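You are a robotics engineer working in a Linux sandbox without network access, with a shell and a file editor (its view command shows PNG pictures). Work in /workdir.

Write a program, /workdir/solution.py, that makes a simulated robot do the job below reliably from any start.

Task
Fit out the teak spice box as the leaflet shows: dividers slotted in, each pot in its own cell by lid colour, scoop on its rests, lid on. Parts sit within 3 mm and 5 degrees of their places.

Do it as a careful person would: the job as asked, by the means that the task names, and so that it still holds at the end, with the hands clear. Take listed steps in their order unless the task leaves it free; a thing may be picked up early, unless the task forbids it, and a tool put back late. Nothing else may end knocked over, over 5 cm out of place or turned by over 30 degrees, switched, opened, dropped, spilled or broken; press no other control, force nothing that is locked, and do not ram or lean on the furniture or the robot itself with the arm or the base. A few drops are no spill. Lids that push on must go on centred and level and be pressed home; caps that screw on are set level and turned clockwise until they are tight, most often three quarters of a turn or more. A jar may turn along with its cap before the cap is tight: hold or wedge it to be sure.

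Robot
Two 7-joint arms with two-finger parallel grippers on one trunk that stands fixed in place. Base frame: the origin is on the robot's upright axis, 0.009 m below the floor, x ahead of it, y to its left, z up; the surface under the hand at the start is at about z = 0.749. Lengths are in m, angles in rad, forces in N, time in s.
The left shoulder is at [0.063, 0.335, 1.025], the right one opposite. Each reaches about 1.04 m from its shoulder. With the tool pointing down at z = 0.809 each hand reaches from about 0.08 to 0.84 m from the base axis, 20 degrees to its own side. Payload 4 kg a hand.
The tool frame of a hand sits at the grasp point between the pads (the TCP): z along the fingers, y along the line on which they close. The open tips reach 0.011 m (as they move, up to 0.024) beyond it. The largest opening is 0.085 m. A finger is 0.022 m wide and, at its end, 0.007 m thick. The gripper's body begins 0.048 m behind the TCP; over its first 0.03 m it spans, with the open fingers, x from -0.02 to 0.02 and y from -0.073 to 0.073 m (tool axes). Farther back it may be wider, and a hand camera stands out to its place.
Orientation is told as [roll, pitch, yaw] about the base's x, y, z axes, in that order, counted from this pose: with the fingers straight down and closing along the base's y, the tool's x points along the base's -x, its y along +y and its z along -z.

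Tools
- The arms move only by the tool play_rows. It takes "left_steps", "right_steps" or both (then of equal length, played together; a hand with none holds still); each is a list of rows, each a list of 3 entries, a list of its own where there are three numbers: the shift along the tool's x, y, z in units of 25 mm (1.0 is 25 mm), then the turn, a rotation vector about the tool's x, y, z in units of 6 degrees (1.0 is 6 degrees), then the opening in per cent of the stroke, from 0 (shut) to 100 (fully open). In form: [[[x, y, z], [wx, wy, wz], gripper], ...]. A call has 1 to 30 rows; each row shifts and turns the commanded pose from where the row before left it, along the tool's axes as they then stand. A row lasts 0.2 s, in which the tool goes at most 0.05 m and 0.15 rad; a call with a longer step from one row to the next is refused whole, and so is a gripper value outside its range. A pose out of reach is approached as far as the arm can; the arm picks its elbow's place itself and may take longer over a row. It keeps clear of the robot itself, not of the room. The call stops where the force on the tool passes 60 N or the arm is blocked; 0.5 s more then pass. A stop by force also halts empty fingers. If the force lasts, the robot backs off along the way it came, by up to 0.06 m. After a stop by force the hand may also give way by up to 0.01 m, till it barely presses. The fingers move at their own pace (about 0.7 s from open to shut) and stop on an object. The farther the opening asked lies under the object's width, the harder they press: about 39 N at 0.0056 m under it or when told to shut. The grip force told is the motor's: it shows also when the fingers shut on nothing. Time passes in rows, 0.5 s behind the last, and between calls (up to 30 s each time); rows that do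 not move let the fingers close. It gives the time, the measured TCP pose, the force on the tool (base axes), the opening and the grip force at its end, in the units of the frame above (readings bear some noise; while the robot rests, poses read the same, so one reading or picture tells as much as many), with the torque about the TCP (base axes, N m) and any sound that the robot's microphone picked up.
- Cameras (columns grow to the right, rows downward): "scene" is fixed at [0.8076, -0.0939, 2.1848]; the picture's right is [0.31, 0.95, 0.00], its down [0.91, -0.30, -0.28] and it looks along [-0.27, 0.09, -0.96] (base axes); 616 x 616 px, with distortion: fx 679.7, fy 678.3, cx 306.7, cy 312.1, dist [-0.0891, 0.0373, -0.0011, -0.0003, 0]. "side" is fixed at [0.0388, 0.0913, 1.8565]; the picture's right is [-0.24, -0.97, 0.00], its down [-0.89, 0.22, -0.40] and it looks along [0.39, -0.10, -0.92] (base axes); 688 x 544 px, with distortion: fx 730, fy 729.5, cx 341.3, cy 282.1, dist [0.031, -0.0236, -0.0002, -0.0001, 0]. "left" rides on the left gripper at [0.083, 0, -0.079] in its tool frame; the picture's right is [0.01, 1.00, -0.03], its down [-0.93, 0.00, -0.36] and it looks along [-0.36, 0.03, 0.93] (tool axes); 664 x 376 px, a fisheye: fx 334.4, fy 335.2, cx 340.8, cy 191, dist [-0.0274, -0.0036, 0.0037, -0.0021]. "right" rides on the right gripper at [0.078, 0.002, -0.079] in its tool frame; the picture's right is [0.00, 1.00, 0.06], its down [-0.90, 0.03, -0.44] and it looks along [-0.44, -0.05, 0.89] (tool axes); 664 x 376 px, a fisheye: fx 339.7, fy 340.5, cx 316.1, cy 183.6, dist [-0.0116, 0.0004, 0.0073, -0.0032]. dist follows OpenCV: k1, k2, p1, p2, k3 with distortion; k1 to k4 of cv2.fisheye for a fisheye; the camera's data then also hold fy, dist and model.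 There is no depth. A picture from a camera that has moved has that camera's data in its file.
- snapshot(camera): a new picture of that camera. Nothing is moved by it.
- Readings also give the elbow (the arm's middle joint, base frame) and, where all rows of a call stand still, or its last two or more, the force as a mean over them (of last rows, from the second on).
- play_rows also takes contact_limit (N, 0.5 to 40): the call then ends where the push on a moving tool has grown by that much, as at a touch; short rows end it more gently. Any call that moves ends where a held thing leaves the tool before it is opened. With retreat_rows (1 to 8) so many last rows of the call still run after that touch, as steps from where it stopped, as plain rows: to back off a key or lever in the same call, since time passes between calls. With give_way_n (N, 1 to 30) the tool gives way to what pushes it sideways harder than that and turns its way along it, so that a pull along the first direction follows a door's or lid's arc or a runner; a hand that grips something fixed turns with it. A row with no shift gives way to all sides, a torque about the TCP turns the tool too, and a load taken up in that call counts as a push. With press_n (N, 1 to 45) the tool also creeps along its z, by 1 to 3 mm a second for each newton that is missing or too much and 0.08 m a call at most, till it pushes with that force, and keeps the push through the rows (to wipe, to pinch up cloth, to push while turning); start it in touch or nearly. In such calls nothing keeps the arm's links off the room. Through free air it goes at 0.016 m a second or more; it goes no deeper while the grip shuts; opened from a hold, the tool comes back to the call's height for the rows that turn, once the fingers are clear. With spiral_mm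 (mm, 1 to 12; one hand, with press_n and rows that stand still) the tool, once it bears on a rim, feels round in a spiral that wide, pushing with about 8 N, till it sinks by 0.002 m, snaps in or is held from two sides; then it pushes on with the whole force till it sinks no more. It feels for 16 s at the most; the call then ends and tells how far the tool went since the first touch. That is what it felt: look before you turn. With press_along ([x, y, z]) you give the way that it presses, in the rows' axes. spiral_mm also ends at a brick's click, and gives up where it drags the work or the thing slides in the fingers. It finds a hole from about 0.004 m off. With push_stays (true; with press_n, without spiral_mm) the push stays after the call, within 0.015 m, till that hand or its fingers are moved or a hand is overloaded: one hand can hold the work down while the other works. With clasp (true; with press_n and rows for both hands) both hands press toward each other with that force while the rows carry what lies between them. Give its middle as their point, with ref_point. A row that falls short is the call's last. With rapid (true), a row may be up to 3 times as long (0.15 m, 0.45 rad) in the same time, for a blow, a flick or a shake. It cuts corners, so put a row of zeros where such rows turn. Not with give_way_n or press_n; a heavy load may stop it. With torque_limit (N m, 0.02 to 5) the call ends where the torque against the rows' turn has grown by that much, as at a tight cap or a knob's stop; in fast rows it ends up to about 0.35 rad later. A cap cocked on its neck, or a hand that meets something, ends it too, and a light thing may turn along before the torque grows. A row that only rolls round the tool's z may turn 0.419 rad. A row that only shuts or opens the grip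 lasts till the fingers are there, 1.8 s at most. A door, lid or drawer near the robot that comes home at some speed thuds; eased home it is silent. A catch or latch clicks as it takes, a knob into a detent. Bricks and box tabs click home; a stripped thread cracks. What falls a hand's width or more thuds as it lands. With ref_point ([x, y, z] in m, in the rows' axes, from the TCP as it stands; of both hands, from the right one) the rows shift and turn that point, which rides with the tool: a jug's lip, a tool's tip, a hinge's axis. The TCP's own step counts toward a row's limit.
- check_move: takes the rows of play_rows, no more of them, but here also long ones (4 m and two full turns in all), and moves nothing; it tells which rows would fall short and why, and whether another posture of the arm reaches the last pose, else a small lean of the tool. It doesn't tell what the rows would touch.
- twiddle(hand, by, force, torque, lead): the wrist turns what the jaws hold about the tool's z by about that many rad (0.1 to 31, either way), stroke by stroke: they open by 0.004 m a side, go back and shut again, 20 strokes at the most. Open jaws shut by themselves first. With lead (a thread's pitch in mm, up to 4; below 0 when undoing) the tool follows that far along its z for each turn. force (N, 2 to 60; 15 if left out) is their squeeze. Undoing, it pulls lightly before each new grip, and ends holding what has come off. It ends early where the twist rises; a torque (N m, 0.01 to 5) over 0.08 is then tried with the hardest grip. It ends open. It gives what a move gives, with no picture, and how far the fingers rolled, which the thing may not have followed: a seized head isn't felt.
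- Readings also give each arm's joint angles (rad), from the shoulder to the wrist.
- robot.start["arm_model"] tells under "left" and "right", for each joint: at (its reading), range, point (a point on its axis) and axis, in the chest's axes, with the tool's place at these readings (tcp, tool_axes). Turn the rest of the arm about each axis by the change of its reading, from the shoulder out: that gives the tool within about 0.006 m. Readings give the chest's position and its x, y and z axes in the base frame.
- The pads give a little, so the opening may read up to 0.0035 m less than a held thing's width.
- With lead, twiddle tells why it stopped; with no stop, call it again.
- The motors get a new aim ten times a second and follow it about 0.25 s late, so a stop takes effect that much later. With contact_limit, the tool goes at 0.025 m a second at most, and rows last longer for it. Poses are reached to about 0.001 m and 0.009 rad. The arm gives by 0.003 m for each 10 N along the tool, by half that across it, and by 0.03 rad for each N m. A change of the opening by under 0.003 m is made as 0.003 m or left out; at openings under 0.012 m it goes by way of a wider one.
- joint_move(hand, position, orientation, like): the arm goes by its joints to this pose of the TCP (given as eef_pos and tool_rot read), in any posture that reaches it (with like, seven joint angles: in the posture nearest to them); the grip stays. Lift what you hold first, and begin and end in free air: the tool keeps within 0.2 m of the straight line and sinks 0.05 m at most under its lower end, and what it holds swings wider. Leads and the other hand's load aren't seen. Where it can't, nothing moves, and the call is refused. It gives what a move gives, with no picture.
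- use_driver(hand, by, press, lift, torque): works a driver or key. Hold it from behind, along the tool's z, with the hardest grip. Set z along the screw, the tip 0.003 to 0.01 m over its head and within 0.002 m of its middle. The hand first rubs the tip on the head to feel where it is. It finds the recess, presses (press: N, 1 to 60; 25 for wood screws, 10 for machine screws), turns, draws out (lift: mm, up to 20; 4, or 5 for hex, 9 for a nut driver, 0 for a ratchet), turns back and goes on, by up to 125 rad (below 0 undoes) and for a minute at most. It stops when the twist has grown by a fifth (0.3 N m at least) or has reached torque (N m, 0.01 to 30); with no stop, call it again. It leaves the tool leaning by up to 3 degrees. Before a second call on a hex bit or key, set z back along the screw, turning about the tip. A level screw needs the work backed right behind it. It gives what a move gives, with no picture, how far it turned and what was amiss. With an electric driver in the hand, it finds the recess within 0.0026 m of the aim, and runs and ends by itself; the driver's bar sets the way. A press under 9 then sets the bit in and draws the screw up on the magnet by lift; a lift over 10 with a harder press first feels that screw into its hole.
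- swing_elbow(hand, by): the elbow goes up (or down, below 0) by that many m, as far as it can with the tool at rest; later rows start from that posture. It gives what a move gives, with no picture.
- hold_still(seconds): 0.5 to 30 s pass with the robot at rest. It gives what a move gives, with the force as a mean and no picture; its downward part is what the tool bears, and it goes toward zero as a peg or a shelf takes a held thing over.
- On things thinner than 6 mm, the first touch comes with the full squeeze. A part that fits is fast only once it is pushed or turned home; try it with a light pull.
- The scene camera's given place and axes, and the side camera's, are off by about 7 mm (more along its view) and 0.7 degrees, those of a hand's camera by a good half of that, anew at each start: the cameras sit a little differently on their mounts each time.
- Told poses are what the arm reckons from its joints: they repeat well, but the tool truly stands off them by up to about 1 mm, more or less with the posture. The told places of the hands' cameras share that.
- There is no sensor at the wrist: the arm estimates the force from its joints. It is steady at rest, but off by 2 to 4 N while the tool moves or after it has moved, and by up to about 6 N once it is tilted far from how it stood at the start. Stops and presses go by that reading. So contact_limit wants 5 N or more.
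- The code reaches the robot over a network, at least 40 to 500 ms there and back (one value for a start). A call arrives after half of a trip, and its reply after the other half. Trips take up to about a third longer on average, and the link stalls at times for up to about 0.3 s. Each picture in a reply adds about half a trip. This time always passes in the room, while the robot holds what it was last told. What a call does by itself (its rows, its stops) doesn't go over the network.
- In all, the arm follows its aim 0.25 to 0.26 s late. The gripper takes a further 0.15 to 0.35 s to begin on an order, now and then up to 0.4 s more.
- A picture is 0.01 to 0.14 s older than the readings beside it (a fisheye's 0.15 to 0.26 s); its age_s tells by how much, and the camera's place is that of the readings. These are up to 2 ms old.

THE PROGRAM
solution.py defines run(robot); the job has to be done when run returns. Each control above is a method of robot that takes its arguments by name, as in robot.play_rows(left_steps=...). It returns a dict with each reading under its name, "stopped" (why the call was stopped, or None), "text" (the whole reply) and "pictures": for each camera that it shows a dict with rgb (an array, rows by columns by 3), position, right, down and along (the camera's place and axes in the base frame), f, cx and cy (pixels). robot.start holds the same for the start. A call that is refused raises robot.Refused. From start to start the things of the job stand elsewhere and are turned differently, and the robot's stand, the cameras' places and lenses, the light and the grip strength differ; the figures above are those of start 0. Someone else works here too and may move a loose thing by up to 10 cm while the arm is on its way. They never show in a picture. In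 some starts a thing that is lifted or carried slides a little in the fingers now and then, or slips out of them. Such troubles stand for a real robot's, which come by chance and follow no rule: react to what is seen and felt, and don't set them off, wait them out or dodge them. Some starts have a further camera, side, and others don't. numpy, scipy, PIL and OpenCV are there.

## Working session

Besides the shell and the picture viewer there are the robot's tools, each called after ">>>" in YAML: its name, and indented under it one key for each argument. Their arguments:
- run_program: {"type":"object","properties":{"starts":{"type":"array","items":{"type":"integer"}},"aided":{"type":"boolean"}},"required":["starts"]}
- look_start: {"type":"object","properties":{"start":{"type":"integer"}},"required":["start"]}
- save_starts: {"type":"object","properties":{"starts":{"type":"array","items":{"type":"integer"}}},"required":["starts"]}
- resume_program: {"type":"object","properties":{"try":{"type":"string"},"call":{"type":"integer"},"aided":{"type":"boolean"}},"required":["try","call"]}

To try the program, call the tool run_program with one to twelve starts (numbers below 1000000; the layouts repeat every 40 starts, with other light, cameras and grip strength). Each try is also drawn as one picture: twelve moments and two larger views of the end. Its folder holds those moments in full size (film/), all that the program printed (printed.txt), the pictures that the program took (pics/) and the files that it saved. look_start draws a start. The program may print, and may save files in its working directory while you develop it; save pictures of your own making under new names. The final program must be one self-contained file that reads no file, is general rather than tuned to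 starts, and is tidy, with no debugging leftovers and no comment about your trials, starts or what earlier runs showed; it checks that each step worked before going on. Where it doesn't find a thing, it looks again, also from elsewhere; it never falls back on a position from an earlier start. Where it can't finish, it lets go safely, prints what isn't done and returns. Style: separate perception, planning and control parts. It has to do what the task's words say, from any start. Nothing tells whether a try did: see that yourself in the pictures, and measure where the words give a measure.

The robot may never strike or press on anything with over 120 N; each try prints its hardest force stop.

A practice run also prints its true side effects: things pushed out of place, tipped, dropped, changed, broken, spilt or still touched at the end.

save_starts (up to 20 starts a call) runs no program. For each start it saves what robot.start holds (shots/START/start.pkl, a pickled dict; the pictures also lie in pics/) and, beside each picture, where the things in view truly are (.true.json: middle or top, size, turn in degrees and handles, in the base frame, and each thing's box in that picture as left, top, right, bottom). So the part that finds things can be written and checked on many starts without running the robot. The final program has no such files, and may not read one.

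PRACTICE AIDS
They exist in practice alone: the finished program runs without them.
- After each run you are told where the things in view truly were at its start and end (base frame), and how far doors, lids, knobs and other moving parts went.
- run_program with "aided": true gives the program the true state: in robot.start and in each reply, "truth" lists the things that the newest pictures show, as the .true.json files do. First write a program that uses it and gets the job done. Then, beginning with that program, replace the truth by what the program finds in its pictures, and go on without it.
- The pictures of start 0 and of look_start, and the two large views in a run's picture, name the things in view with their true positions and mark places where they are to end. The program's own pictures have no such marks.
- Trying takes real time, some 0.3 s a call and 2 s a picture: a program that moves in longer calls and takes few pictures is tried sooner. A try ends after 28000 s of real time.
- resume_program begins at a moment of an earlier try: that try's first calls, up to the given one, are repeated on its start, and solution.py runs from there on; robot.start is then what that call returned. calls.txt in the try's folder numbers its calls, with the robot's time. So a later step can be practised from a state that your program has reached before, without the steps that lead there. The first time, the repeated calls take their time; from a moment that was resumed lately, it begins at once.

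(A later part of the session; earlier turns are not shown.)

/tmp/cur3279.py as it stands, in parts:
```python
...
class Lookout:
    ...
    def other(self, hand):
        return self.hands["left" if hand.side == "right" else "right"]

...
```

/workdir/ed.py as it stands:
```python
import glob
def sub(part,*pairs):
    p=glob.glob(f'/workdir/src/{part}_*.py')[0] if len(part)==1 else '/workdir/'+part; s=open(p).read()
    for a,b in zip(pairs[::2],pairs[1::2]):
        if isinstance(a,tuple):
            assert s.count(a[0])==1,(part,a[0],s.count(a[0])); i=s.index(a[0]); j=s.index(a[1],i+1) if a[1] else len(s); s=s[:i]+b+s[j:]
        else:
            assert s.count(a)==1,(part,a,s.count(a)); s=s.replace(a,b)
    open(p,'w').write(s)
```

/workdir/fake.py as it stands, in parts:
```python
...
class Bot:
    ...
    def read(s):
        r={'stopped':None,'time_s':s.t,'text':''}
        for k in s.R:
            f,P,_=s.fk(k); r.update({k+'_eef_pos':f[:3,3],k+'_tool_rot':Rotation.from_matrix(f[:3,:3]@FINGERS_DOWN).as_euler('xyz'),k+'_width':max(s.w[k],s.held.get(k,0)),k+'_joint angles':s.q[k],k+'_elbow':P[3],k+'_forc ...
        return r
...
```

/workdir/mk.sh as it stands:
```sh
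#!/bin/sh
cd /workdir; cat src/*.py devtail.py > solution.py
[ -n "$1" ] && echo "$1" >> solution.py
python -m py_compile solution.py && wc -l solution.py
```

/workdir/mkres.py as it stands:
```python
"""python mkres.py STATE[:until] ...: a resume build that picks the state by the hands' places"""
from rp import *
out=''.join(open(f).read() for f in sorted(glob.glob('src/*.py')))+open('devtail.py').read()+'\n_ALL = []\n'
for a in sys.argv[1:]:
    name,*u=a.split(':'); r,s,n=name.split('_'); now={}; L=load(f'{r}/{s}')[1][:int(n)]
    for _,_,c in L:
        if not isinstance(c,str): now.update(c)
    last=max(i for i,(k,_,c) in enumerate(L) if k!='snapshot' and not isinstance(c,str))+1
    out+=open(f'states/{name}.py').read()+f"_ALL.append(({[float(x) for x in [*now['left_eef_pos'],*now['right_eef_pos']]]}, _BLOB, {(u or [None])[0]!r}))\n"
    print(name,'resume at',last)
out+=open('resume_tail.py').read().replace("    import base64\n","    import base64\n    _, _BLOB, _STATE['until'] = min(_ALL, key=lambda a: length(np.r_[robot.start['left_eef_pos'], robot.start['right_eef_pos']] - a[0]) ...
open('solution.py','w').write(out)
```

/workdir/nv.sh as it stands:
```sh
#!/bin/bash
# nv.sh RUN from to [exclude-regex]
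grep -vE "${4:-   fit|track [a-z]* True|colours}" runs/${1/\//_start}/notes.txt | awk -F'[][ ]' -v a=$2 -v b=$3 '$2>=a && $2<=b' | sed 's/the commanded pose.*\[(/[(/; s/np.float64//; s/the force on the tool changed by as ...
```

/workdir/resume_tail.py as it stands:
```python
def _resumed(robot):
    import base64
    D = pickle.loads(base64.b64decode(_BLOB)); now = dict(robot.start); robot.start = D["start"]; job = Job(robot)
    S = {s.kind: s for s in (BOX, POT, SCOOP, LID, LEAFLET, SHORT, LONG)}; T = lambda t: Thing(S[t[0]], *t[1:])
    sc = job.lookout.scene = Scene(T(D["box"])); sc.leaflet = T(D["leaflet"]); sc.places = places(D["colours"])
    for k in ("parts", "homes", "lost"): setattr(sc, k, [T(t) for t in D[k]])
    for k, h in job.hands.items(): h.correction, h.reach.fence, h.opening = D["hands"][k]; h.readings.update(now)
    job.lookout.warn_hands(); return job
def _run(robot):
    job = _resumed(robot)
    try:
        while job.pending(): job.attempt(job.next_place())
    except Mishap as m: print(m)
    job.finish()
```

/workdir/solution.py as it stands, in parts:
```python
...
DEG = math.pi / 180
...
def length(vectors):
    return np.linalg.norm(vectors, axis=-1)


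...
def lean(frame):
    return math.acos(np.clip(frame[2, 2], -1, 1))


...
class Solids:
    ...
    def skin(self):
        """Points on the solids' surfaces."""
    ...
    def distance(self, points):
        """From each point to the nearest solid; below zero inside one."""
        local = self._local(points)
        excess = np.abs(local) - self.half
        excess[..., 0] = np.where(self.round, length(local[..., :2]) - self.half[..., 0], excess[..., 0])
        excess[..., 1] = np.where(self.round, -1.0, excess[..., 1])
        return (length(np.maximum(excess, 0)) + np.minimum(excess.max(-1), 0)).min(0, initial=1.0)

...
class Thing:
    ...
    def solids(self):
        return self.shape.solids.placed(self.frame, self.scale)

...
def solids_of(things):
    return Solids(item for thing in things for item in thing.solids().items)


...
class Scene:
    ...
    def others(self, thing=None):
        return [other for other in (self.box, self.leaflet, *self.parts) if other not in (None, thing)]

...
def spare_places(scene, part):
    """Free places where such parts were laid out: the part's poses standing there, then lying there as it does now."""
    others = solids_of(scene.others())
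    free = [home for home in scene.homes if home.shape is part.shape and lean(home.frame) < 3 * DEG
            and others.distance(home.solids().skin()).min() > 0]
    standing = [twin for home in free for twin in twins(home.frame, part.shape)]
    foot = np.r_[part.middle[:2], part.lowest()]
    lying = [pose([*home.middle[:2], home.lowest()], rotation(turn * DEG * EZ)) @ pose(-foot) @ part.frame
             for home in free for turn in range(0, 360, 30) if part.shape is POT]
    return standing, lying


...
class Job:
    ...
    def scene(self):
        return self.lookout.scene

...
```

```bash
cd /workdir && cat src/f_reach.py src/h_hand.py
```

```text
# ======================================================================================
# Planning: reach and paths
# ======================================================================================

def pointing_down(yaw, pitch=0.0):
    return rotation(yaw * EZ) @ rotation(pitch * EY) @ FINGERS_DOWN


def gap_between(points, others):
    return length(points[:, None] - others).min()


class Reach:
    """Where one arm works at ease, judged by its joint angles with the elbow up.

    A rack hangs on the wall beside the left shoulder, so that arm leans its elbow inward and stays behind a fence.
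    """

    def __init__(self, start, side):
        model = start["arm_model"][side]
        self.sign, self.elbow_in = (1, 24 * DEG) if side == "left" else (-1, 0.0)
        self.points, self.axes = np.add(model["point"], start["chest position"]), unit(np.array(model["axis"]))
        self.angles = np.array(model["at"])
        self.tool = pose(np.add(model["tcp"], start["chest position"]), tool_axes(start[side + "_tool_rot"]))
        self.shoulder = self.points[1]
        self.upper, self.fore, self.hand = length(np.diff([*self.points[1::2], self.tool[:3, 3]], axis=0))
        self.limits = np.array(model["range"])[:, 1]
        self.nearest = length(self.upper * EX + self.fore * rotation(self.limits[3] * EZ)[:, 0]) + 0.012
        self.farthest = self.upper + self.fore - 0.012
        self.fence = np.array([0.55, self.shoulder[1] - 0.015])

    def fence_by(self, box):
        """Sets the fence's corner by the box, which tells where in the room the robot stands."""
        self.fence = np.array([box.middle[0] - 0.19, max(box.middle[1] + 0.385, self.fence[1])])

    def overhang(self, point):
        if self.sign < 0:
            return -1.0
        return point[1] - self.fence[1] - np.clip(point[0] - self.fence[0], 0, 0.17)

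    def wrist(self, frame):
        return frame[:3, 3] - self.hand * frame[:3, 2]

    def bearing(self, point):
        return heading(point - self.shoulder)

    def margin(self, frame):
        span = length(self.wrist(frame) - self.shoulder)
        return min(span - self.nearest, self.farthest - span)

    def _elbow_axes(self, frame):
        """Toward the wrist, and square to that upward and inward."""
        ahead = unit(self.wrist(frame) - self.shoulder)
        inward = unit(np.cross(ahead, EZ))
        return np.array([ahead, np.cross(inward, ahead), self.sign * inward])

    def _links(self, frame):
        """The upper arm and the forearm, with the elbow where it belongs."""
        axes = self._elbow_axes(frame)
        span = np.clip(length(self.wrist(frame) - self.shoulder), self.nearest, self.farthest)
        along = (span ** 2 + self.upper ** 2 - self.fore ** 2) / (2 * span)
        off = math.sqrt(self.upper ** 2 - along ** 2)
        upper = np.array([along, off * math.cos(self.elbow_in), off * math.sin(self.elbow_in)]) @ axes
        return np.array([upper, span * axes[0] - upper])

    def skeleton(self, frame, elbow=None):
        """Points along the arm, the hand and its camera."""
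        elbow = self.shoulder + self._links(frame)[0] if elbow is None else elbow
        corners = [self.shoulder, elbow, self.wrist(frame), *carry(frame, [(0, 0, -0.03), (0.08, 0, -0.09)])]
        return np.vstack([np.linspace(first, second, 8) for first, second in zip(corners, corners[1:])])

    def joints(self, frame):
        links = unit(self._links(frame))
        bend = swing(*links)
        upper, fore = (np.c_[np.cross(unit(bend), link), unit(bend), link] for link in links)
        first, last = (Rotation.from_matrix(turn).as_euler("ZYZ")
                       for turn in (upper, fore.T @ frame[:3, :3] * [-1, -1, 1]))
        return np.r_[first, length(bend), last] * [-self.sign, 1, self.sign, 1, self.sign, 1, self.sign]

    def spare(self, frame):
        """How far each joint stays from its end."""
        return self.limits - np.abs(self.joints(frame))

    def strain(self, frame):
        """0 at ease, about 1 close to a joint's end or in an awkward posture, infinite out of reach."""
        margin, wrist = self.margin(frame), self.wrist(frame)
        overhang, other_shoulder = self.overhang(wrist), self.shoulder * [1, -1, 1]
        if wrist[1] > self.fence[1]:
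            overhang = max(overhang, self.overhang(self.shoulder + self._links(frame)[0]))
        crowding = max(0.24 - length((wrist - other_shoulder)[:2]), 0.19 - length(wrist[:2]))
        if margin < 0 or overhang > 0.005 or crowding > 0:
            return math.inf
        joints = self.joints(frame)
        spare = self.limits - np.abs(joints)
        forward = joints[1] * math.cos(self.sign * joints[0] + self.bearing(wrist))
        troubles = [1 - margin / 0.04, 1.3 - spare[5] / 0.25, 1.3 - spare[6] / 0.55, 1.5 - joints[5] / 0.2,
                    1 - forward / 0.12, 0.5 + overhang / 0.03, 1 + crowding / 0.05]
        return (np.maximum(troubles, 0) ** 2).sum() if spare.min() > 0.03 else math.inf

    def _forward(self, angles):
        """The tool's frame at the joint angles, with the places and axes of the joints."""
        chain, points, axes = pose(), [], []
        for point, axis, change in zip(self.points, self.axes, angles - self.angles):
            points.append(carry(chain, point))
            axes.append(chain[:3, :3] @ axis)
            chain = chain @ pose(point) @ turned(axis * change) @ pose(-point)
        return chain @ self.tool, np.array(points), np.array(axes)

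    def easy_stretch(self, angles, frames):
        """How many of the frames the arm follows, moving its joints the least, before its elbow has drifted off."""
        for count, frame in enumerate(frames):
            for share in (0.4, 1.0, 1.0):
                tool, points, axes = self._forward(angles)
                jacobian = np.c_[np.cross(axes, tool[:3, 3] - points), axes].T
                angles = angles + share * np.linalg.lstsq(jacobian, difference(frame, tool), rcond=1e-3)[0]
            _, upward, inward = self._elbow_axes(frame) @ (points[3] - self.shoulder)
            drift = (math.atan2(inward, upward) - self.elbow_in) / DEG
            spare = (self.limits - np.abs(angles)).min()
            cramped = min(spare, angles[5]) < 0 or (abs(drift) > 5 and (spare < 0.05 or angles[5] < 0.25))
            if abs(drift) > 32 or cramped or (drift < -5 and self.overhang(points[3]) > 0):
                return count
        return len(frames)

    def split(self, frame):
        """The tool's yaw, counted within the wrist's range, and its lean as a rotation vector in the yawed axes."""
        slant, bearing = swing(-EZ, frame[:3, 2]), self.bearing(self.wrist(frame))
        yaw = heading(-rotation(-slant) @ frame[:3, 0])
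        return (yaw - bearing) % (-2 * math.pi) + bearing, rotation(-yaw * EZ) @ slant

    def drawn_in(self, frame, slack=0.005, over_fence=0.005):
        """The frame, shifted level until the wrist gets there and is behind the fence."""
        frame = pose(-max(self.overhang(self.wrist(frame)) - over_fence, 0) * EY) @ frame
        wrist = self.wrist(frame) - self.shoulder
        span = np.clip(length(wrist), self.nearest - slack, self.farthest + slack)
        level = wrist * [1, 1, 0]
        return pose(unit(level) * math.sqrt(max(span ** 2 - wrist[2] ** 2, 1e-4)) - level) @ frame

    def path(self, start, goal, step):
        """Frames from start to goal, at most a step apart, that set off and arrive softly."""
        first, last = (np.hstack([frame[:3, 3], *self.split(frame)]) for frame in (start, goal))
        change = last - first
        if separation(start, goal)[1] < 0.6:
            change[3] = math.remainder(change[3], 2 * math.pi)
        even = max(length(change[:3]) / step, (abs(change[3]) + length(change[4:])) / 0.13, 1.0)
        count = math.ceil(even) + (4 if even > 2 else 2)
        speeds = np.minimum(np.minimum(np.arange(1, count + 1), np.arange(count, 0, -1)), 3)
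        shares = np.cumsum(speeds) / speeds.sum()
        frames = [pose(state[:3], rotation(state[3] * EZ) @ rotation(state[4:]) @ FINGERS_DOWN)
                  for state in first + np.outer(shares, change)]
        is_long = length(change[:2]) > 0.15 or length(change[3:]) > 0.5
        if is_long and self._hardship(frames) > 1:
            arc = self._arc(start, goal, shares)
            frames = arc if self._hardship(arc) + 1 < self._hardship(frames) else frames
        return [self.drawn_in(frame) for frame in frames[:-1]] + [self.drawn_in(goal, 0.011, 0.03)]

    def _hardship(self, frames):
        return sum(min(self.strain(frame), 3) for frame in frames[::2])

    def _arc(self, start, goal, shares):
        """The frames at these shares of a way on which all joints turn evenly, lifted where that way sags."""
        first, last = self.joints(start), self.joints(goal)
        errors = [difference(end, self._forward(joints)[0]) for end, joints in ((start, first), (goal, last))]
        frames = [nudged(self._forward(first + share * (last - first))[0], np.dot((1 - share, share), errors))
                  for share in shares]
        heights = start[2, 3] + shares * (goal - start)[2, 3]
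        return [at_height(frame, max(frame[2, 3], height)) for frame, height in zip(frames, heights)]

    def clear_way(self, start, goal, skin, level, obstacles):
        """Both frames, raised so that on the way the skin (points in the tool's frame) clears level and obstacles."""
        ways = []
        for least in level + np.arange(0, 0.26, 0.02):
            ends = [raised(frame, max(0.0, least - carry(frame, skin)[:, 2].min())) for frame in (start, goal)]
            swept = np.array([carry(frame, skin) for frame in [ends[0], *self.path(*ends, 0.03)]])
            rooms = obstacles.distance(swept).reshape(swept.shape[:2]).min(1)
            is_above = swept[..., 2].min() > level - 0.004
            if is_above and rooms.min() > 0.7 * min(rooms[0], rooms[-1], 0.04):
                return ends
            ways.append((is_above + rooms.min() - 0.1 * least, ends))
        return max(ways, key=lambda way: way[0])[1]

    def parked(self):
        """High above the table, out of the other arm's way."""
        axes = rotation(-55 * DEG * EY) @ pointing_down(-math.pi)
        return pose(self.shoulder + [0.41, -0.04, 0.46] + self.hand * axes[:, 2], axes)


def facing(mount, target, distance, axes):
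    """The tool's frame, with these axes, whose camera looks at the target."""
    sight = mount[:3, :3] @ unit(np.array([0, -0.05, 1]))
    return pose(target - axes @ (mount[:3, 3] + distance * sight), axes)


def looking(reach, mount, target, distance, axes, obstacles):
    """A frame that faces the target, swung about it and drawn back as far as reach, room and a free sight demand."""
    hinge, best = unit(np.cross(EZ, target - reach.shoulder)), (4.0, reach.parked())
    changes = itertools.product(range(-54, 55, 3), range(0, 67, 6), range(-60, 61, 30), (0, 0.08, 0.16))
    for out, inward, spin, back in sorted(changes, key=lambda change: length(np.multiply(change, (1, 1, 0.8, 400)))):
        turn = rotation((out * hinge + reach.sign * inward * EX) * DEG) @ rotation(spin * DEG * EZ)
        frame = facing(mount, target, distance + back, turn @ axes)
        strain = reach.strain(frame) + 0.8 * (reach.margin(frame) < 0.025)
        sight = target + np.outer(np.arange(0.08, 0.2, 0.015), unit(carry(frame, mount[:3, 3]) - target))
        if strain < best[0] and all(obstacles.distance(one).min() > 0.025 for one in (sight, carry(frame, OPEN_HAND))):
            best = (strain, frame)
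        if best[0] < 0.8:
            break
    return best[1]


def watch_post(reach, mount, now, load, worker, worker_skeleton, obstacles):
    """A frame that faces the other hand's load from the side, as squarely to that hand's pads as there is room for."""
    options, target, screen = [], load.middle, WRIST_SOLIDS.placed(worker)
    for azimuth, pitch, distance in itertools.product(range(15, 166, 15), (-30, -18, -5, 8), (0.32, 0.39, 0.48)):
        frame = facing(mount, target, distance, pointing_down((reach.sign * azimuth - 180) * DEG, pitch * DEG))
        eye = carry(frame, mount[:3, 3])
        sight = unit(target - eye)
        cost = 8 * distance - 2 * abs(sight @ worker[:3, 1]) - sight[2] + 3 * screen.hide(eye, load.core(), 0.01).mean()
        for roll in range(-90, 91, 45):
            axes = rotation(roll * DEG * sight) @ frame[:3, :3]
            options.append((cost + abs(roll) / 120, facing(mount, target, distance, axes)))
    best = (math.inf, reach.parked())
    for cost, frame in sorted(options, key=lambda option: option[0]):
        if cost >= best[0]:
            break
        troubles = [(0.25 - gap_between(reach.skeleton(frame), worker_skeleton)) / 0.035,
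                    (0.46 - length(reach.wrist(frame) - reach.shoulder)) / 0.08]
        cost += 3 * reach.strain(frame) + (np.maximum(troubles, 0) ** 2).sum() + 0.4 * separation(frame, now)[1]
        if cost < best[0] and obstacles.near(frame[:3, 3], 0.2).distance(carry(frame, OPEN_HAND)).min() > 0.04:
            best = (cost, frame)
    return best[1]


# ======================================================================================
# Control: one hand
# ======================================================================================

class Hand:
    """Moves one arm by tool frames, and keeps its readings and its camera's calibration."""

    def __init__(self, robot, side, readings):
        self.robot, self.side, self.readings = robot, side, readings
        self.reach = Reach(robot.start, side)
        self.sign = self.reach.sign
        self.mount = inverse(self.frame) @ camera_frame(robot.start["pictures"][side])
        self.correction = pose()
        self.partner = None
        self.level, self.obstacles = 0.0, Solids()      # what long moves keep above and clear of
        self.opening = min(self.width, STROKE)

    @property
    def frame(self):
        return pose(self.readings[self.side + "_eef_pos"], tool_axes(self.readings[self.side + "_tool_rot"]))

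    @property
    def width(self):
        return self.readings[self.side + "_width"]

    @property
    def elbow(self):
        return np.array(self.readings[self.side + "_elbow"])

    @property
    def is_gripping(self):
        return self.opening < self.width - 0.003

    def holds(self, width):
        return self.opening < width and -0.0039 < self.width - width < 0.003

    def skeleton(self):
        return self.reach.skeleton(self.frame, self.elbow)

    def fingers(self):
        return finger_solids(self.width).placed(self.frame)

    def arm(self):
        """The gripper's body, the wrist and the forearm."""
        elbow, wrist = self.elbow, self.reach.wrist(self.frame)
        forearm = drum(50, 0, length(wrist - elbow) / MM, pose(elbow, rotation(swing(EZ, wrist - elbow))))
        return WRIST_SOLIDS.placed(self.frame) + Solids([forearm])

    def play(self, frames, **options):
        """Goes through the frames, a row each. Returns why the robot stopped early, or None."""
        rows, before = [], self.frame
        for frame in frames:
            step = inverse(before) @ frame
            shift, turn = step[:3, 3], rotation_vector(step)
            parts = max(1, math.ceil(length(shift) / 0.049), math.ceil(length(turn) / 0.148))
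            rows += [[(rotation(-turn * part / parts) @ shift / parts / 0.025).tolist(),
                      (turn / parts / (6 * DEG)).tolist(), 100 * self.opening / STROKE] for part in range(parts)]
            before = frame
        for first in range(0, len(rows), 30):
            try:
                reply = self.robot.play_rows(**{self.side + "_steps": rows[first:first + 30]}, **options)
            except self.robot.Refused as refusal:
                return str(refusal)
            self.readings.update(reply)
            if reply["stopped"]:
                return reply["stopped"]
        return None

    def move(self, *goals, step=0.045, rest=0, **options):
        frames = [self.frame]
        for goal in goals:
            frames += self.reach.path(frames[-1], goal, step)
        return self.play(frames[1:] + frames[-1:] * rest, **options)

    def grip(self, opening):
        self.opening = float(np.clip(opening, 0, STROKE))
        self.play([self.frame] * 2)

    def squeeze(self, width):
        """Closes the fingers on a part, and gives one that turns between them the time to do so."""
        self.grip(width - 0.008)
        if self.width > width + 0.003:
            self.play([self.frame] * 12)

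    def unwind(self, goal):
        """Goes by the joints to a frame in free air, with the elbow where it belongs and the wrist in mid range."""
        angles = Rotation.from_matrix(goal[:3, :3] @ FINGERS_DOWN).as_euler("xyz")
        try:
            self.readings.update(self.robot.joint_move(hand=self.side, position=goal[:3, 3].tolist(),
                                                       orientation=angles.tolist(),
                                                       like=self.reach.joints(goal).tolist()))
        except self.robot.Refused:
            self.move(goal)

    def easy_stretch(self, frames):
        return self.reach.easy_stretch(np.array(self.readings[self.side + "_joint angles"]), frames)

    def is_at(self, frame, tolerance=0.008):
        shift, turn = separation(self.frame, frame)
        return shift < tolerance and turn < 5 * tolerance

    def faces(self, point):
        local = carry(inverse(self.frame @ self.mount), point)
        return length(local) < 0.55 and unit(local)[2] > math.cos(14 * DEG)

    def fly(self, goal, load=np.zeros((0, 3)), step=0.045, right_of_way=True):
        """Goes over everything, with the points of its load, to the goal or as low over it as that height allows."""
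        skin = np.vstack([OPEN_HAND, finger_solids(self.width).skin()[::5], load])
        first, last = self.reach.clear_way(self.frame, goal, skin, self.level, self.obstacles)
        frames = self.reach.path(first, last, step)
        if len(load) and self.easy_stretch(frames) < len(frames):
            first, last = raised(first, 0.04), raised(last, 0.04)
        stopped = None if self.is_at(first, 0.004) else self.move(first, step=0.03)
        return stopped or self.travel(last, step, right_of_way)

    def travel(self, goal, step, right_of_way):
        """A long move through free air. The other hand makes way, and the elbow is brought back as it drifts."""
        frames = self.reach.path(self.frame, goal, step)
        swept = np.vstack([self.reach.skeleton(frame) for frame in frames[::-2]])
        if right_of_way and not self.partner.is_gripping and gap_between(swept, self.partner.skeleton()) < 0.16:
            self.partner.park()
        for _ in range(5):
            easy = self.easy_stretch(frames)
            if easy == len(frames):
                break
            stopped = self.move(frames[easy - 1], step=step) if easy > 2 else None
            if stopped:
                return stopped
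            self.unwind(next((frame for frame in frames[easy:] if self.reach.spare(frame).min() > 0.06), goal))
            frames = self.reach.path(self.frame, goal, step)
        return self.play(frames + frames[-1:] * 2)

    def go_empty(self, goal, right_of_way=True):
        self.opening = STROKE
        if not self.is_at(goal):
            self.fly(goal, right_of_way=right_of_way)
        if not self.is_at(goal) and self.is_at(at_height(goal, self.frame[2, 3]), 0.02):
            self.move(goal, rest=2)
        if not self.is_at(goal, 0.02):
            self.unwind(goal)

    def park(self):
        self.go_empty(self.reach.parked(), right_of_way=False)
```

```bash
cd /workdir && cat mkstate.py; ./nv.sh 026/175 700 760 | cut -c1-220 | head -40
```

```text
"""python mkstate.py RUN call: the program's knowledge at that call, as a snippet for resumed practice runs"""
import sys,base64
from rp import *
r,n=sys.argv[1],int(sys.argv[2]); M=replay(r,n); j=M.job; sc=j.scene; st=dict(load(r)[0]); st.pop('truth',None)
st['pictures']={k:{a:b for a,b in p.items() if a!='rgb'} for k,p in st['pictures'].items()}
T=lambda t:(t.shape.kind,t.frame,t.scale,t.colour,t.label)
D=dict(start=st,box=T(sc.box),leaflet=T(sc.leaflet),colours=[p.label for p in sc.places if p.label],**{k:[T(t) for t in getattr(sc,k)] for k in('parts','homes','lost')},
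       hands={k:(h.correction,h.reach.fence,h.opening) for k,h in j.hands.items()})
open(f'states/{r.replace("/","_")}_{n}.py','w').write('_BLOB = %r\n'%base64.b64encode(pickle.dumps(D)).decode())
[703 2092s] survey [ 0.44 -0.01 0.76] cpu 642
[711 2118s] RESULT brown pot None
[711 2118s] ===== brown pot
[714 2148s] take cost 0.01: left cost 0.01 gap 12.0 yaw -195 tilt 0 hold [ 0. 0. 66.02] -> left cost 0.00 gap 6.0 yaw -212 tilt 0 hold [ 0. 0. 66.02] 
[718 2157s] width 37.2 of 37.0 err [-0.29 0.03 0.52 0.03 0.13 -0.1 ] force [0.2, 0.9, 1.6]
[727 2174s] inserted [-0.15 -0.21 -0.04 -0.02 -0.21 -0. ] force [-0.1, 2.4, 5.1] width 37.2
[732 2179s] RESULT brown pot [ 0.62 0.3 -0.08 -0.03 -0.06 0. ]
[732 2179s] ===== orange pot
[732 2179s] PRINT orange pot: it was not found
[732 2179s] survey [ 0.44 -0.01 0.76] cpu 662
[741 2204s] survey [0.42 0.29 0.76] cpu 682
[750 2243s] lead pot 0.49 ((0.59), 131, 1.0) [441.1 55.1 821.5] lean 8.5 x [ 0.99 -0. -0.14] z [0.14 0.03 0.99]
[750 2243s] lead pot 0.49 ((0.53), 265, 0.3) [536.1 96.9 808. ] lean 46.0 x [ 0.24 -0.65 0.72] z [-0.24 0.68 0.69]
[750 2243s] inspect [0.44 0.06 0.82] pot
[756 2274s] inspect [0.54 0.1 0.81] pot
```

```bash
cd /workdir && (timeout 3000 python mkstate.py 026/175 732 > /tmp/mk175.log 2>&1 &) ; python mkres.py "033_245_641:red pot" "033_245_203:red pot"
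```

```text
033_245_641 resume at 639
033_245_203 resume at 203
```

>>> resume_program:
  try: "033_start245"
  call: 203

```text
start 245: the program ran to its end; ended at 1370 s after 336 calls; force stops 0; side effects: none; picture: runs/036_start245/film.png
truly, at the start (base frame, m): teak spice box middle [0.648, 0.016, 0.771], turned -84.0 degrees; short divider middle [0.516, -0.322, 0.772], turned 100.0 degrees; short divider middle [0.552, -0.316, 0.772], turned 100.0 degrees; short divider middle [0.588, -0.31, 0.772], turned 100.0 degrees; long divider middle [0.436, 0.314, 0.772], turned 94.0 degrees; long divider middle [0.472, 0.316, 0.772], turned 94.0 degrees; turmeric pot middle [0.734, 0.279, 0.788], turned 152.0 degrees; pepper pot middle [0.649, 0.352, 0.788], turned 91.0 degrees; chilli pot middle [0.719, 0.46, 0.788], turned -57.0 degrees; salt pot middle [0.712, 0.376, 0.788], turned -110.0 degrees; cardamom pot middle [0.655, 0.429, 0.788], turned -44.0 degrees; urad dal pot middle [0.573, 0.297, 0.788], turned -20.0 degrees; cloves pot middle [0.667, 0.29, 0.788], turned -96.0 degrees; toor dal pot middle [0.655, 0.217, 0.788], turned 153.0 degrees; cumin pot middle [0.757, 0.21, 0.788], turned -164.0 degrees; hing pot middle [0.588, 0.461, 0.788], turned -1.0 degrees
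truly, at the end (base frame, m): teak spice box middle [0.648, 0.016, 0.771], turned -84.0 degrees; short divider middle [0.67, -0.041, 0.774], turned -174.0 degrees; short divider middle [0.664, 0.018, 0.774], turned 6.0 degrees; short divider middle [0.657, 0.078, 0.774], turned 6.0 degrees; long divider middle [0.634, 0.015, 0.774], turned 96.0 degrees; long divider middle [0.694, 0.021, 0.774], turned 97.0 degrees; turmeric pot middle [0.714, 0.114, 0.79], turned 144.0 degrees; pepper pot middle [0.721, 0.055, 0.79], turned 66.0 degrees; chilli pot middle [0.65, 0.352, 0.788], turned 46.0 degrees; salt pot middle [0.733, -0.065, 0.79], turned -133.0 degrees; cardamom pot middle [0.653, 0.107, 0.79], turned -65.0 degrees; urad dal pot middle [0.661, 0.047, 0.79], turned -29.0 degrees; cloves pot middle [0.669, -0.011, 0.79], turned -103.0 degrees; toor dal pot middle [0.674, -0.071, 0.79], turned 129.0 degrees; cumin pot middle [0.594, 0.101, 0.79], turned -171.0 degrees; hing pot middle [0.601, 0.04, 0.79], turned -24.0 degrees
[0] red pot: it was not found
[333] dev stop
[336] not done: red pot, scoop, lid
[336] real 1008 cpu 125 elbow (0.387, 76)
```

```bash
cd /workdir && ./nv.sh 036/245 0 400 'fit|RESULT|width|inserted' | cut -c1-230 | grep -v "track .* True" | head -120; cat /tmp/mk175.log
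```

```text
[0 0s] ===== red pot
[0 0s] PRINT red pot: it was not found
[0 0s] survey [0.62 0.02 0.77] cpu 1
[10 515s] track True box sup 0.70 0.65/145 0.72/154 0.71/147 0.68/155 moved [ 0.44 -0.26 -0.06 0. -0.01 -0.06]
[10 515s] survey [0.6 0.32 0.77] cpu 16
[21 556s] track True box sup 0.71 0.66/54 0.69/58 0.72/96 0.67/51 moved [ 0.06 -0.1 -0.1 -0.01 -0. 0.14]
[21 556s] track True scoop sup 0.75 0.74/60 0.76/63 0.71/61 0.70/60 moved [-0.45 -0.4 -1.58 0.11 -1.28 -0.26]
[21 556s] lead pot 0.49 [704.9 123.9 802.7] lean 95.6 x [-0.03 0.09 -1. ] z [ 0.14 -0.98 -0.1 ]
[21 556s] inspect [0.7 0.12 0.8 ] pot
[29 589s] track True box sup 0.67 0.64/106 0.66/118 0.65/67 moved [-0.27 -0.13 0.36 -0.02 -0. -0.11]
[29 589s] survey [ 0.6 -0.28 0.77] cpu 40
[39 626s] track True box sup 0.77 0.67/55 0.78/64 0.73/86 0.78/80 moved [ 0.56 0.05 0.03 0. -0. -0.01]
[39 626s] track True lid sup 0.77 0.74/135 0.74/112 0.80/116 0.75/138 moved [ 0.02 -0.05 0.05 0.07 -0.13 0. ]
[39 626s] lead pot 0.52 [673.2 -26.8 796.1] lean 135.7 x [-0.71 -0.11 -0.7 ] z [ 0.68 0.15 -0.72]
[39 626s] lead pot 0.52 [586.7 -31.8 842.5] lean 176.3 x [-1. -0. -0.02] z [ 0.02 -0.06 -1. ]
[39 626s] inspect [ 0.67 -0.03 0.8 ] pot
[46 663s] track True box sup 0.74 0.77/99 0.71/133 0.69/113 moved [-0.4 0.16 -0.08 -0.01 -0.01 0.01]
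[46 663s] inspect [ 0.59 -0.03 0.84] pot
[53 690s] track True box sup 0.70 0.71/94 0.71/123 0.67/142 moved [ 0.09 0.15 -0.19 0. -0.01 -0.02]
[53 690s] survey [0.73 0.68 0.77] cpu 69
[66 737s] track None box sup 0.00 0.00/0 0.00/0 0.00/0 0.00/0 moved [0. 0. 0. 0. 0. 0.]
[66 737s] lead pot 0.67 [727. 670.8 774.4] lean 89.6 x [-0.01 -0. -1. ] z [-0.88 0.48 0.01]
[66 737s] inspect [0.73 0.67 0.77] pot
[79 785s] track None box sup 0.00 0.00/0 0.00/0 0.00/0 moved [0. 0. 0. 0. 0. 0.]
[79 785s] colours grey yellow purple orange teal white blue pink green black brown red 26
[79 785s] add pot 0.61 [727. 670.9 774.3] lean 89.4 x [-0.01 0.01 -1. ] z [-0.88 0.48 0.01] red [166.65 64.11 52.43]
[79 785s] ===== black pot
[82 806s] take cost 0.13: left cost 0.02 gap 6.0 yaw -180 tilt 10 hold [ 2.92 0. 69.27] -> left cost 0.03 gap 6.0 yaw -204 tilt 10 hold [ 2.92 0. 69.27] 
[100 839s] ===== yellow pot
[103 846s] take cost 0.12: left cost 0.02 gap 12.0 yaw -195 tilt 10 hold [ 2.92 0. 69.27] -> left cost 0.02 gap 6.0 yaw -204 tilt 10 hold [ 2.92 0. 69.27] 
[121 879s] ===== orange pot
[124 888s] take cost 0.46: left cost 0.07 gap 12.0 yaw -195 tilt 20 hold [ 5.75 0. 69.59] -> left cost 0.06 gap 6.0 yaw -219 tilt 20 hold [ 5.75 0. 69.59] 
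[142 923s] ===== purple pot
[145 929s] take cost 0.12: left cost 0.02 gap 12.0 yaw -195 tilt 10 hold [ 2.92 0. 69.27] -> left cost 0.02 gap 6.0 yaw -204 tilt 10 hold [ 2.92 0. 69.27] 
[163 964s] ===== white pot
[166 970s] take cost 0.12: left cost 0.02 gap 6.0 yaw -195 tilt 10 hold [ 2.92 0. 69.27] -> left cost 0.02 gap 6.0 yaw -204 tilt 10 hold [ 2.92 0. 69.27] 
[184 1003s] ===== green pot
[187 1010s] take cost 0.01: left cost 0.01 gap 12.0 yaw -180 tilt 0 hold [ 0. 0. 68.23] -> left cost 0.00 gap 6.0 yaw -204 tilt 0 hold [ 0. 0. 68.23] 
[205 1045s] ===== grey pot
[208 1052s] take cost 0.13: left cost 0.03 gap 12.0 yaw -180 tilt 10 hold [ 2.92 0. 69.27] -> left cost 0.02 gap 6.0 yaw -219 tilt 10 hold [ 2.92 0. 69.27] 
[226 1088s] ===== teal pot
[229 1094s] take cost 0.01: left cost 0.01 gap 12.0 yaw -195 tilt 0 hold [ 0. 0. 68.23] -> left cost 0.00 gap 6.0 yaw -219 tilt 0 hold [ 0. 0. 68.23] 
[247 1128s] ===== pink pot
[250 1135s] take cost 0.01: left cost 0.01 gap 12.0 yaw -180 tilt 0 hold [ 0. 0. 68.23] -> left cost 0.00 gap 6.0 yaw -204 tilt 0 hold [ 0. 0. 68.23] 
[268 1170s] ===== brown pot
[271 1176s] take cost 0.11: left cost 0.02 gap 12.0 yaw -195 tilt 10 hold [ 2.92 0. 69.27] -> left cost 0.01 gap 6.0 yaw -204 tilt 10 hold [ 2.92 0. 69.27] 
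[289 1210s] ===== red pot
[298 1246s] take cost 13.58: left cost 4.48 gap 12.0 yaw -119 tilt 65 hold [22.9 15.77 30.45] -> right cost 0.53 gap 6.0 yaw -150 tilt 61 hold [ -0. -10.69 23.99] MEETING [ 0.47 -0. 0.9 ]
[333 1361s] PRINT dev stop
[336 1370s] PRINT not done: red pot, scoop, lid
[336 1370s] PRINT real 1008 cpu 125 elbow (0.387, 76)
```

View /workdir/runs/036_start245/film.png

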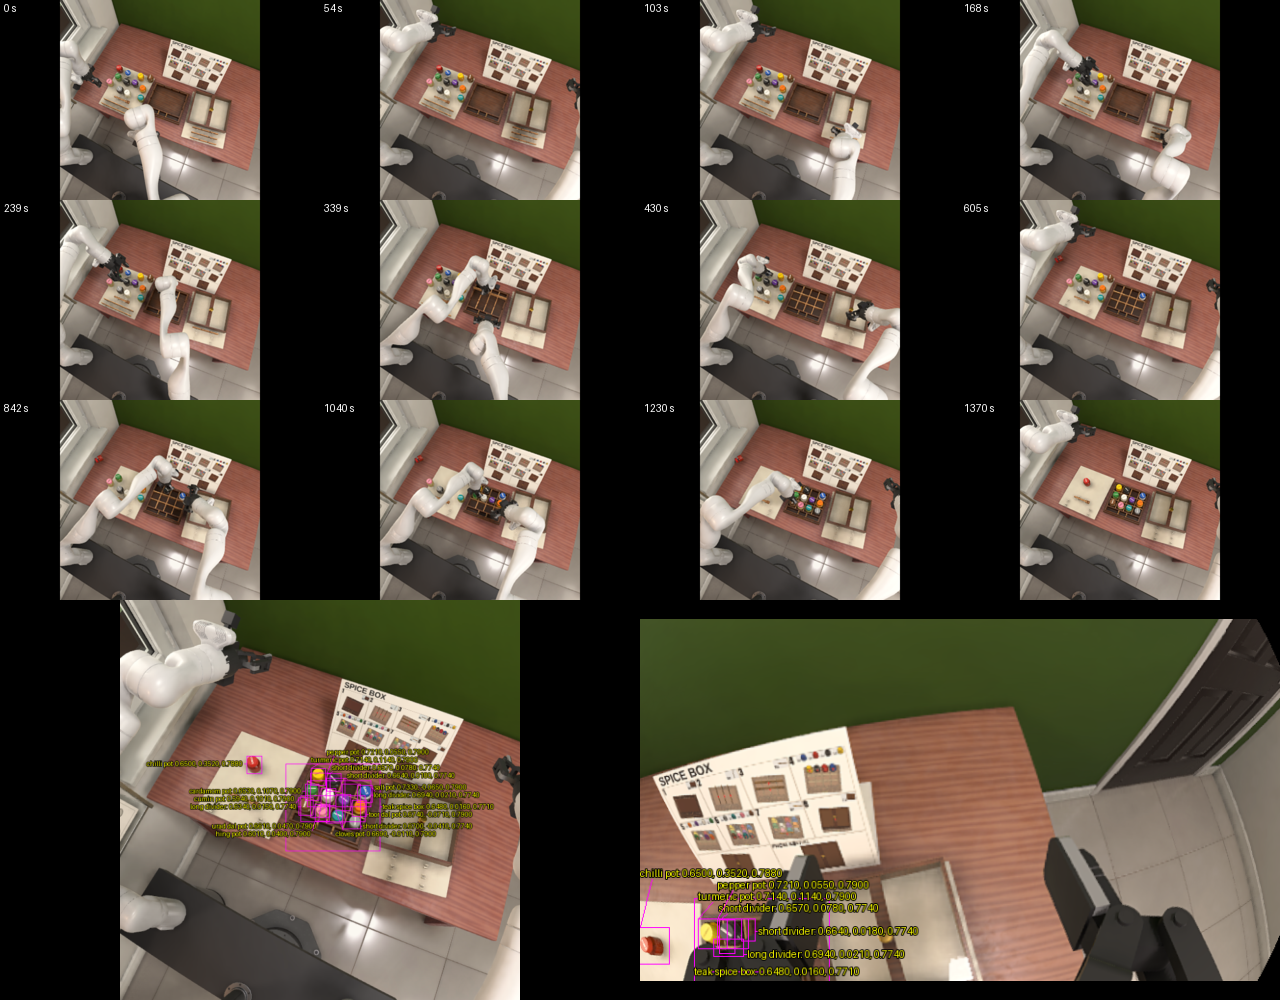

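```bash
cd /workdir && ./nv.sh 036/245 289 400 | cut -c1-200; cat /tmp/mk175.log; ls states; pgrep -af mkstate
```

```text
[289 1210s] RESULT brown pot [ 0.17 0.3 -0.09 0.08 -0.17 0. ]
[289 1210s] ===== red pot
[298 1246s] take cost 13.58: left cost 4.48 gap 12.0 yaw -119 tilt 65 hold [22.9 15.77 30.45] -> right cost 0.53 gap 6.0 yaw -150 tilt 61 hold [ -0. -10.69 23.99] MEETING [ 0.47 -0. 0.9 ]
[305 1275s] width 60.8 of 60.9 err [ 0.56 0.4 0.23 0.22 -0.4 -0.23] force [2.0, 0.2, -0.9]
[319 1317s] width 50.4 of 50.3 err [ 1.29 0.13 0.27 0.13 -0.27 -0.04] force [0.6, 1.2, 2.7]
[333 1361s] RESULT red pot None
[333 1361s] PRINT dev stop
[336 1370s] PRINT not done: red pot, scoop, lid
[336 1370s] PRINT real 1008 cpu 125 elbow (0.387, 76)
026_175_732.py
026_180_558.py
026_193_453.py
031_237_194.py
033_245_203.py
033_245_641.py
033_249_173.py
033_251_125.py
```

```bash
cd /workdir && python mkres.py "026_175_732:orange pot"; ./nv.sh 026/175 732 1400 | grep -E "lead pot 0.[6-9]|add|take|PRINT" | cut -c1-200 | head -20
```

```text
026_175_732 resume at 730
[732 2179s] PRINT orange pot: it was not found
[822 2546s] PRINT orange pot: it was not found
[935 2997s] PRINT the orange pot could not be fitted
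[936 3018s] PRINT not done: orange pot, scoop, lid
[936 3018s] PRINT real 4318 cpu 992 elbow (0.386, 896)
```

>>> resume_program:
  try: "026_start175"
  call: 730

```text
start 175: the program ran to its end; ended at 2779 s after 160 calls; force stops 0; side effects: none; picture: runs/037_start175/film.png
truly, at the start (base frame, m): teak spice box middle [0.471, -0.008, 0.752], turned -92.0 degrees; short divider middle [0.268, -0.297, 0.753], turned 89.0 degrees; short divider middle [0.302, -0.298, 0.753], turned 89.0 degrees; short divider middle [0.336, -0.298, 0.753], turned 89.0 degrees; long divider middle [0.334, 0.313, 0.753], turned 83.0 degrees; long divider middle [0.371, 0.298, 0.753], turned 91.0 degrees; turmeric pot middle [0.597, 0.189, 0.768], turned 73.0 degrees; pepper pot middle [0.479, 0.27, 0.768], turned -68.0 degrees; chilli pot middle [0.621, 0.329, 0.768], turned 3.0 degrees; salt pot middle [0.477, 0.398, 0.768], turned -144.0 degrees; cardamom pot middle [0.47, 0.202, 0.768], turned 46.0 degrees; urad dal pot middle [0.579, 0.424, 0.768], turned 62.0 degrees; cloves pot middle [0.541, 0.328, 0.768], turned 97.0 degrees; toor dal pot middle [0.464, 0.328, 0.768], turned -85.0 degrees; cumin pot middle [0.625, 0.263, 0.768], turned 51.0 degrees; hing pot middle [0.636, 0.389, 0.768], turned -101.0 degrees
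truly, at the end (base frame, m): teak spice box middle [0.471, -0.008, 0.752], turned -92.0 degrees; short divider middle [0.486, -0.009, 0.755], turned -2.0 degrees; short divider middle [0.484, -0.066, 0.755], turned -2.0 degrees; short divider middle [0.488, 0.048, 0.755], turned -2.0 degrees; long divider middle [0.458, -0.008, 0.755], turned -92.0 degrees; long divider middle [0.514, -0.01, 0.755], turned 88.0 degrees; turmeric pot middle [0.546, 0.074, 0.77], turned 54.0 degrees; pepper pot middle [0.545, 0.017, 0.77], turned -86.0 degrees; chilli pot middle [0.541, -0.039, 0.77], turned -18.0 degrees; salt pot middle [0.54, -0.096, 0.77], turned 169.0 degrees; cardamom pot middle [0.489, 0.075, 0.77], turned 29.0 degrees; urad dal pot middle [0.486, 0.019, 0.77], turned 29.0 degrees; cloves pot middle [0.485, -0.037, 0.77], turned 64.0 degrees; toor dal pot middle [0.483, -0.094, 0.77], turned 13.0 degrees; cumin pot middle [0.433, 0.078, 0.77], turned 11.0 degrees; hing pot middle [0.431, 0.02, 0.77], turned -134.0 degrees
[0] orange pot: it was not found
[115] orange pot: it is no longer where it was
[157] dev stop
[160] not done: scoop, lid
[160] real 666 cpu 179 elbow (0.39, 132)
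```

```bash
cd /workdir && ./nv.sh 037/175 0 400 'fit' | cut -c1-200 | grep -v "track True box"
```

```text
[0 0s] ===== orange pot
[0 0s] PRINT orange pot: it was not found
[0 0s] survey [ 0.44 -0.01 0.76] cpu 1
[9 2204s] survey [0.42 0.29 0.76] cpu 19
[18 2242s] track True scoop sup 0.74 0.74/60 0.72/61 0.71/60 0.70/61 moved [ 0.33 0.01 -0.41 1.07 5.19 -0.5 ]
[18 2242s] lead pot 0.54 [496. 64.7 815.1] lean 177.3 x [-1. -0. -0.02] z [ 0.02 0.04 -1. ]
[18 2242s] inspect [0.5 0.06 0.82] pot
[26 2277s] survey [ 0.42 -0.31 0.76] cpu 49
[36 2315s] track True lid sup 0.74 0.75/153 0.68/142 0.73/146 0.76/154 moved [ 0.16 0. -0.13 0.06 -0.02 -0.03]
[36 2315s] lead pot 0.49 [465.9 -74.1 805.2] lean 173.9 x [-1. -0. -0.07] z [ 0.07 -0.08 -0.99]
[36 2315s] inspect [ 0.47 -0.07 0.81] pot
[43 2350s] survey [0.55 0.65 0.76] cpu 81
[58 2409s] track None box sup 0.00 0.00/0 0.00/0 0.00/0 0.00/0 moved [0. 0. 0. 0. 0. 0.]
[58 2409s] lead pot 0.75 [540.1 682.6 749.3] lean 91.0 x [ 0.02 -0. -1. ] z [-1. 0.07 -0.02]
[58 2409s] inspect [0.54 0.68 0.75] pot
[71 2461s] track None box sup 0.00 0.00/0 0.00/0 0.00/0 moved [0. 0. 0. 0. 0. 0.]
[71 2461s] colours purple grey yellow teal green pink blue white red black brown orange 28
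[71 2461s] add pot 0.63 [540.1 682.6 748.6] lean 89.8 x [-0.01 -0.02 -1. ] z [-1. 0.05 0. ] orange [187.81 96.91 49.34]
[71 2461s] RESULT orange pot None
[71 2461s] ===== orange pot
[75 2498s] track orange True pot sup 0.60 0.60/95 moved [ 0.14 -0.76 1.02 -0.03 -0.5 -0.21]
[75 2498s] take cost 13.44: left cost 4.36 gap 12.0 yaw -93 tilt 64 hold [23.49 15.17 28.79] -> right cost 0.51 gap 6.0 yaw -105 tilt 59 hold [ -0. -11.73 23.33] MEETING [ 0.47 -0. 0.89]
[82 2544s] width 57.6 of 57.6 err [ 0.55 -1.54 0.11 -0.28 -0.13 0.05] force [-0.5, -3.2, 0.5]
[96 2583s] width 47.6 of 47.5 err [-0.53 -0.38 -0.29 -0.17 0.26 -0.07] force [-0.1, -1.3, -3.3]
[111 2628s] RESULT orange pot None
[111 2628s] ===== orange pot
[115 2643s] track orange False pot sup 0.29 0.29/93 moved [0. 0. 0. 0. 0. 0.]
[115 2643s] PRINT orange pot: it is no longer where it was
[115 2643s] lose pot orange
[115 2643s] survey [0.58 0.42 0.77] cpu 147
[127 2671s] track True scoop sup 0.75 0.73/44 0.66/33 0.71/59 0.75/62 moved [ 0.3 -0.3 0.68 -0.33 -4.15 -0.17]
[127 2671s] lead pot 0.72 [581.6 436.2 766.9] lean 22.8 x [ 1. -0.01 -0.05] z [0.05 0.39 0.92]
[127 2671s] lead pot 0.52 [538.4 144.9 831.1] lean 167.0 x [-1. -0.01 -0.09] z [ 0.09 -0.21 -0.97]
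[127 2671s] inspect [0.58 0.44 0.77] pot
[135 2707s] colours purple grey yellow teal green pink blue white red black brown orange 28
[135 2707s] add pot 0.68 [582. 435.9 767.6] lean 22.7 x [ 0.18 0.91 -0.39] z [0.04 0.38 0.92] orange [187.81 96.91 49.34]
[135 2707s] RESULT orange pot None
[135 2707s] ===== orange pot
[139 2732s] track orange True pot sup 0.74 0.74/95 moved [-0.5 -0.12 -1.47 -0.11 -0.22 0.02]
[139 2732s] take cost 0.31: left cost 0.21 gap 12.0 yaw -130 tilt 16 hold [ 2.96 0. 67.06] -> left cost 0.02 gap 6.0 yaw -227 tilt 10 hold [ 2.96 0. 67.06] 
[143 2742s] width 36.8 of 37.0 err [-0.08 0.18 0.31 -0.08 0.06 -0.15] force [0.0, 0.4, 1.5]
[152 2762s] inserted [ 0.74 -0.74 -0.15 -0.14 -0.37 -0. ] force [-0.9, 0.8, 5.0] width 36.8
[157 2767s] track orange True pot sup 0.76 0.76/81 0.73/90 moved [ -0.21 0.41 -0.1 0.5 0.04 -132.98]
[157 2767s] track orange True pot sup 0.76 0.76/81 0.73/90 moved [ 0. -0. 0. 0. -0. 0.]
[157 2767s] RESULT orange pot [ 0.97 -0.49 -0.24 0. -0.02 -0. ]
[157 2767s] PRINT dev stop
[160 2779s] PRINT not done: scoop, lid
[160 2779s] PRINT real 666 cpu 179 elbow (0.39, 132)
```

```bash
cd /workdir && python - <<'E'
from ed import sub
sub('g','''    others = solids_of(scene.others())
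    free = [home for home in scene.homes if home.shape is part.shape and lean(home.frame) < 3 * DEG
            and others.distance(home.solids().skin()).min() > 0]
''','''    others, homes = solids_of(scene.others()), [home for home in scene.homes if home.shape is part.shape]
    free = [home for home in homes if lean(home.frame) < 3 * DEG and others.distance(home.solids().skin()).min() > 0]
    free = sorted(free, key=lambda home: sum(length(home.middle - other.middle) for other in homes))[:6]
''')
E
./mk.sh && rm -rf src_v38 && cp -r src src_v38 && python -c "import ast;ast.parse(open('solution.py').read())" && awk 'length>120' src/*.py
```

```text
2480 solution.py
```

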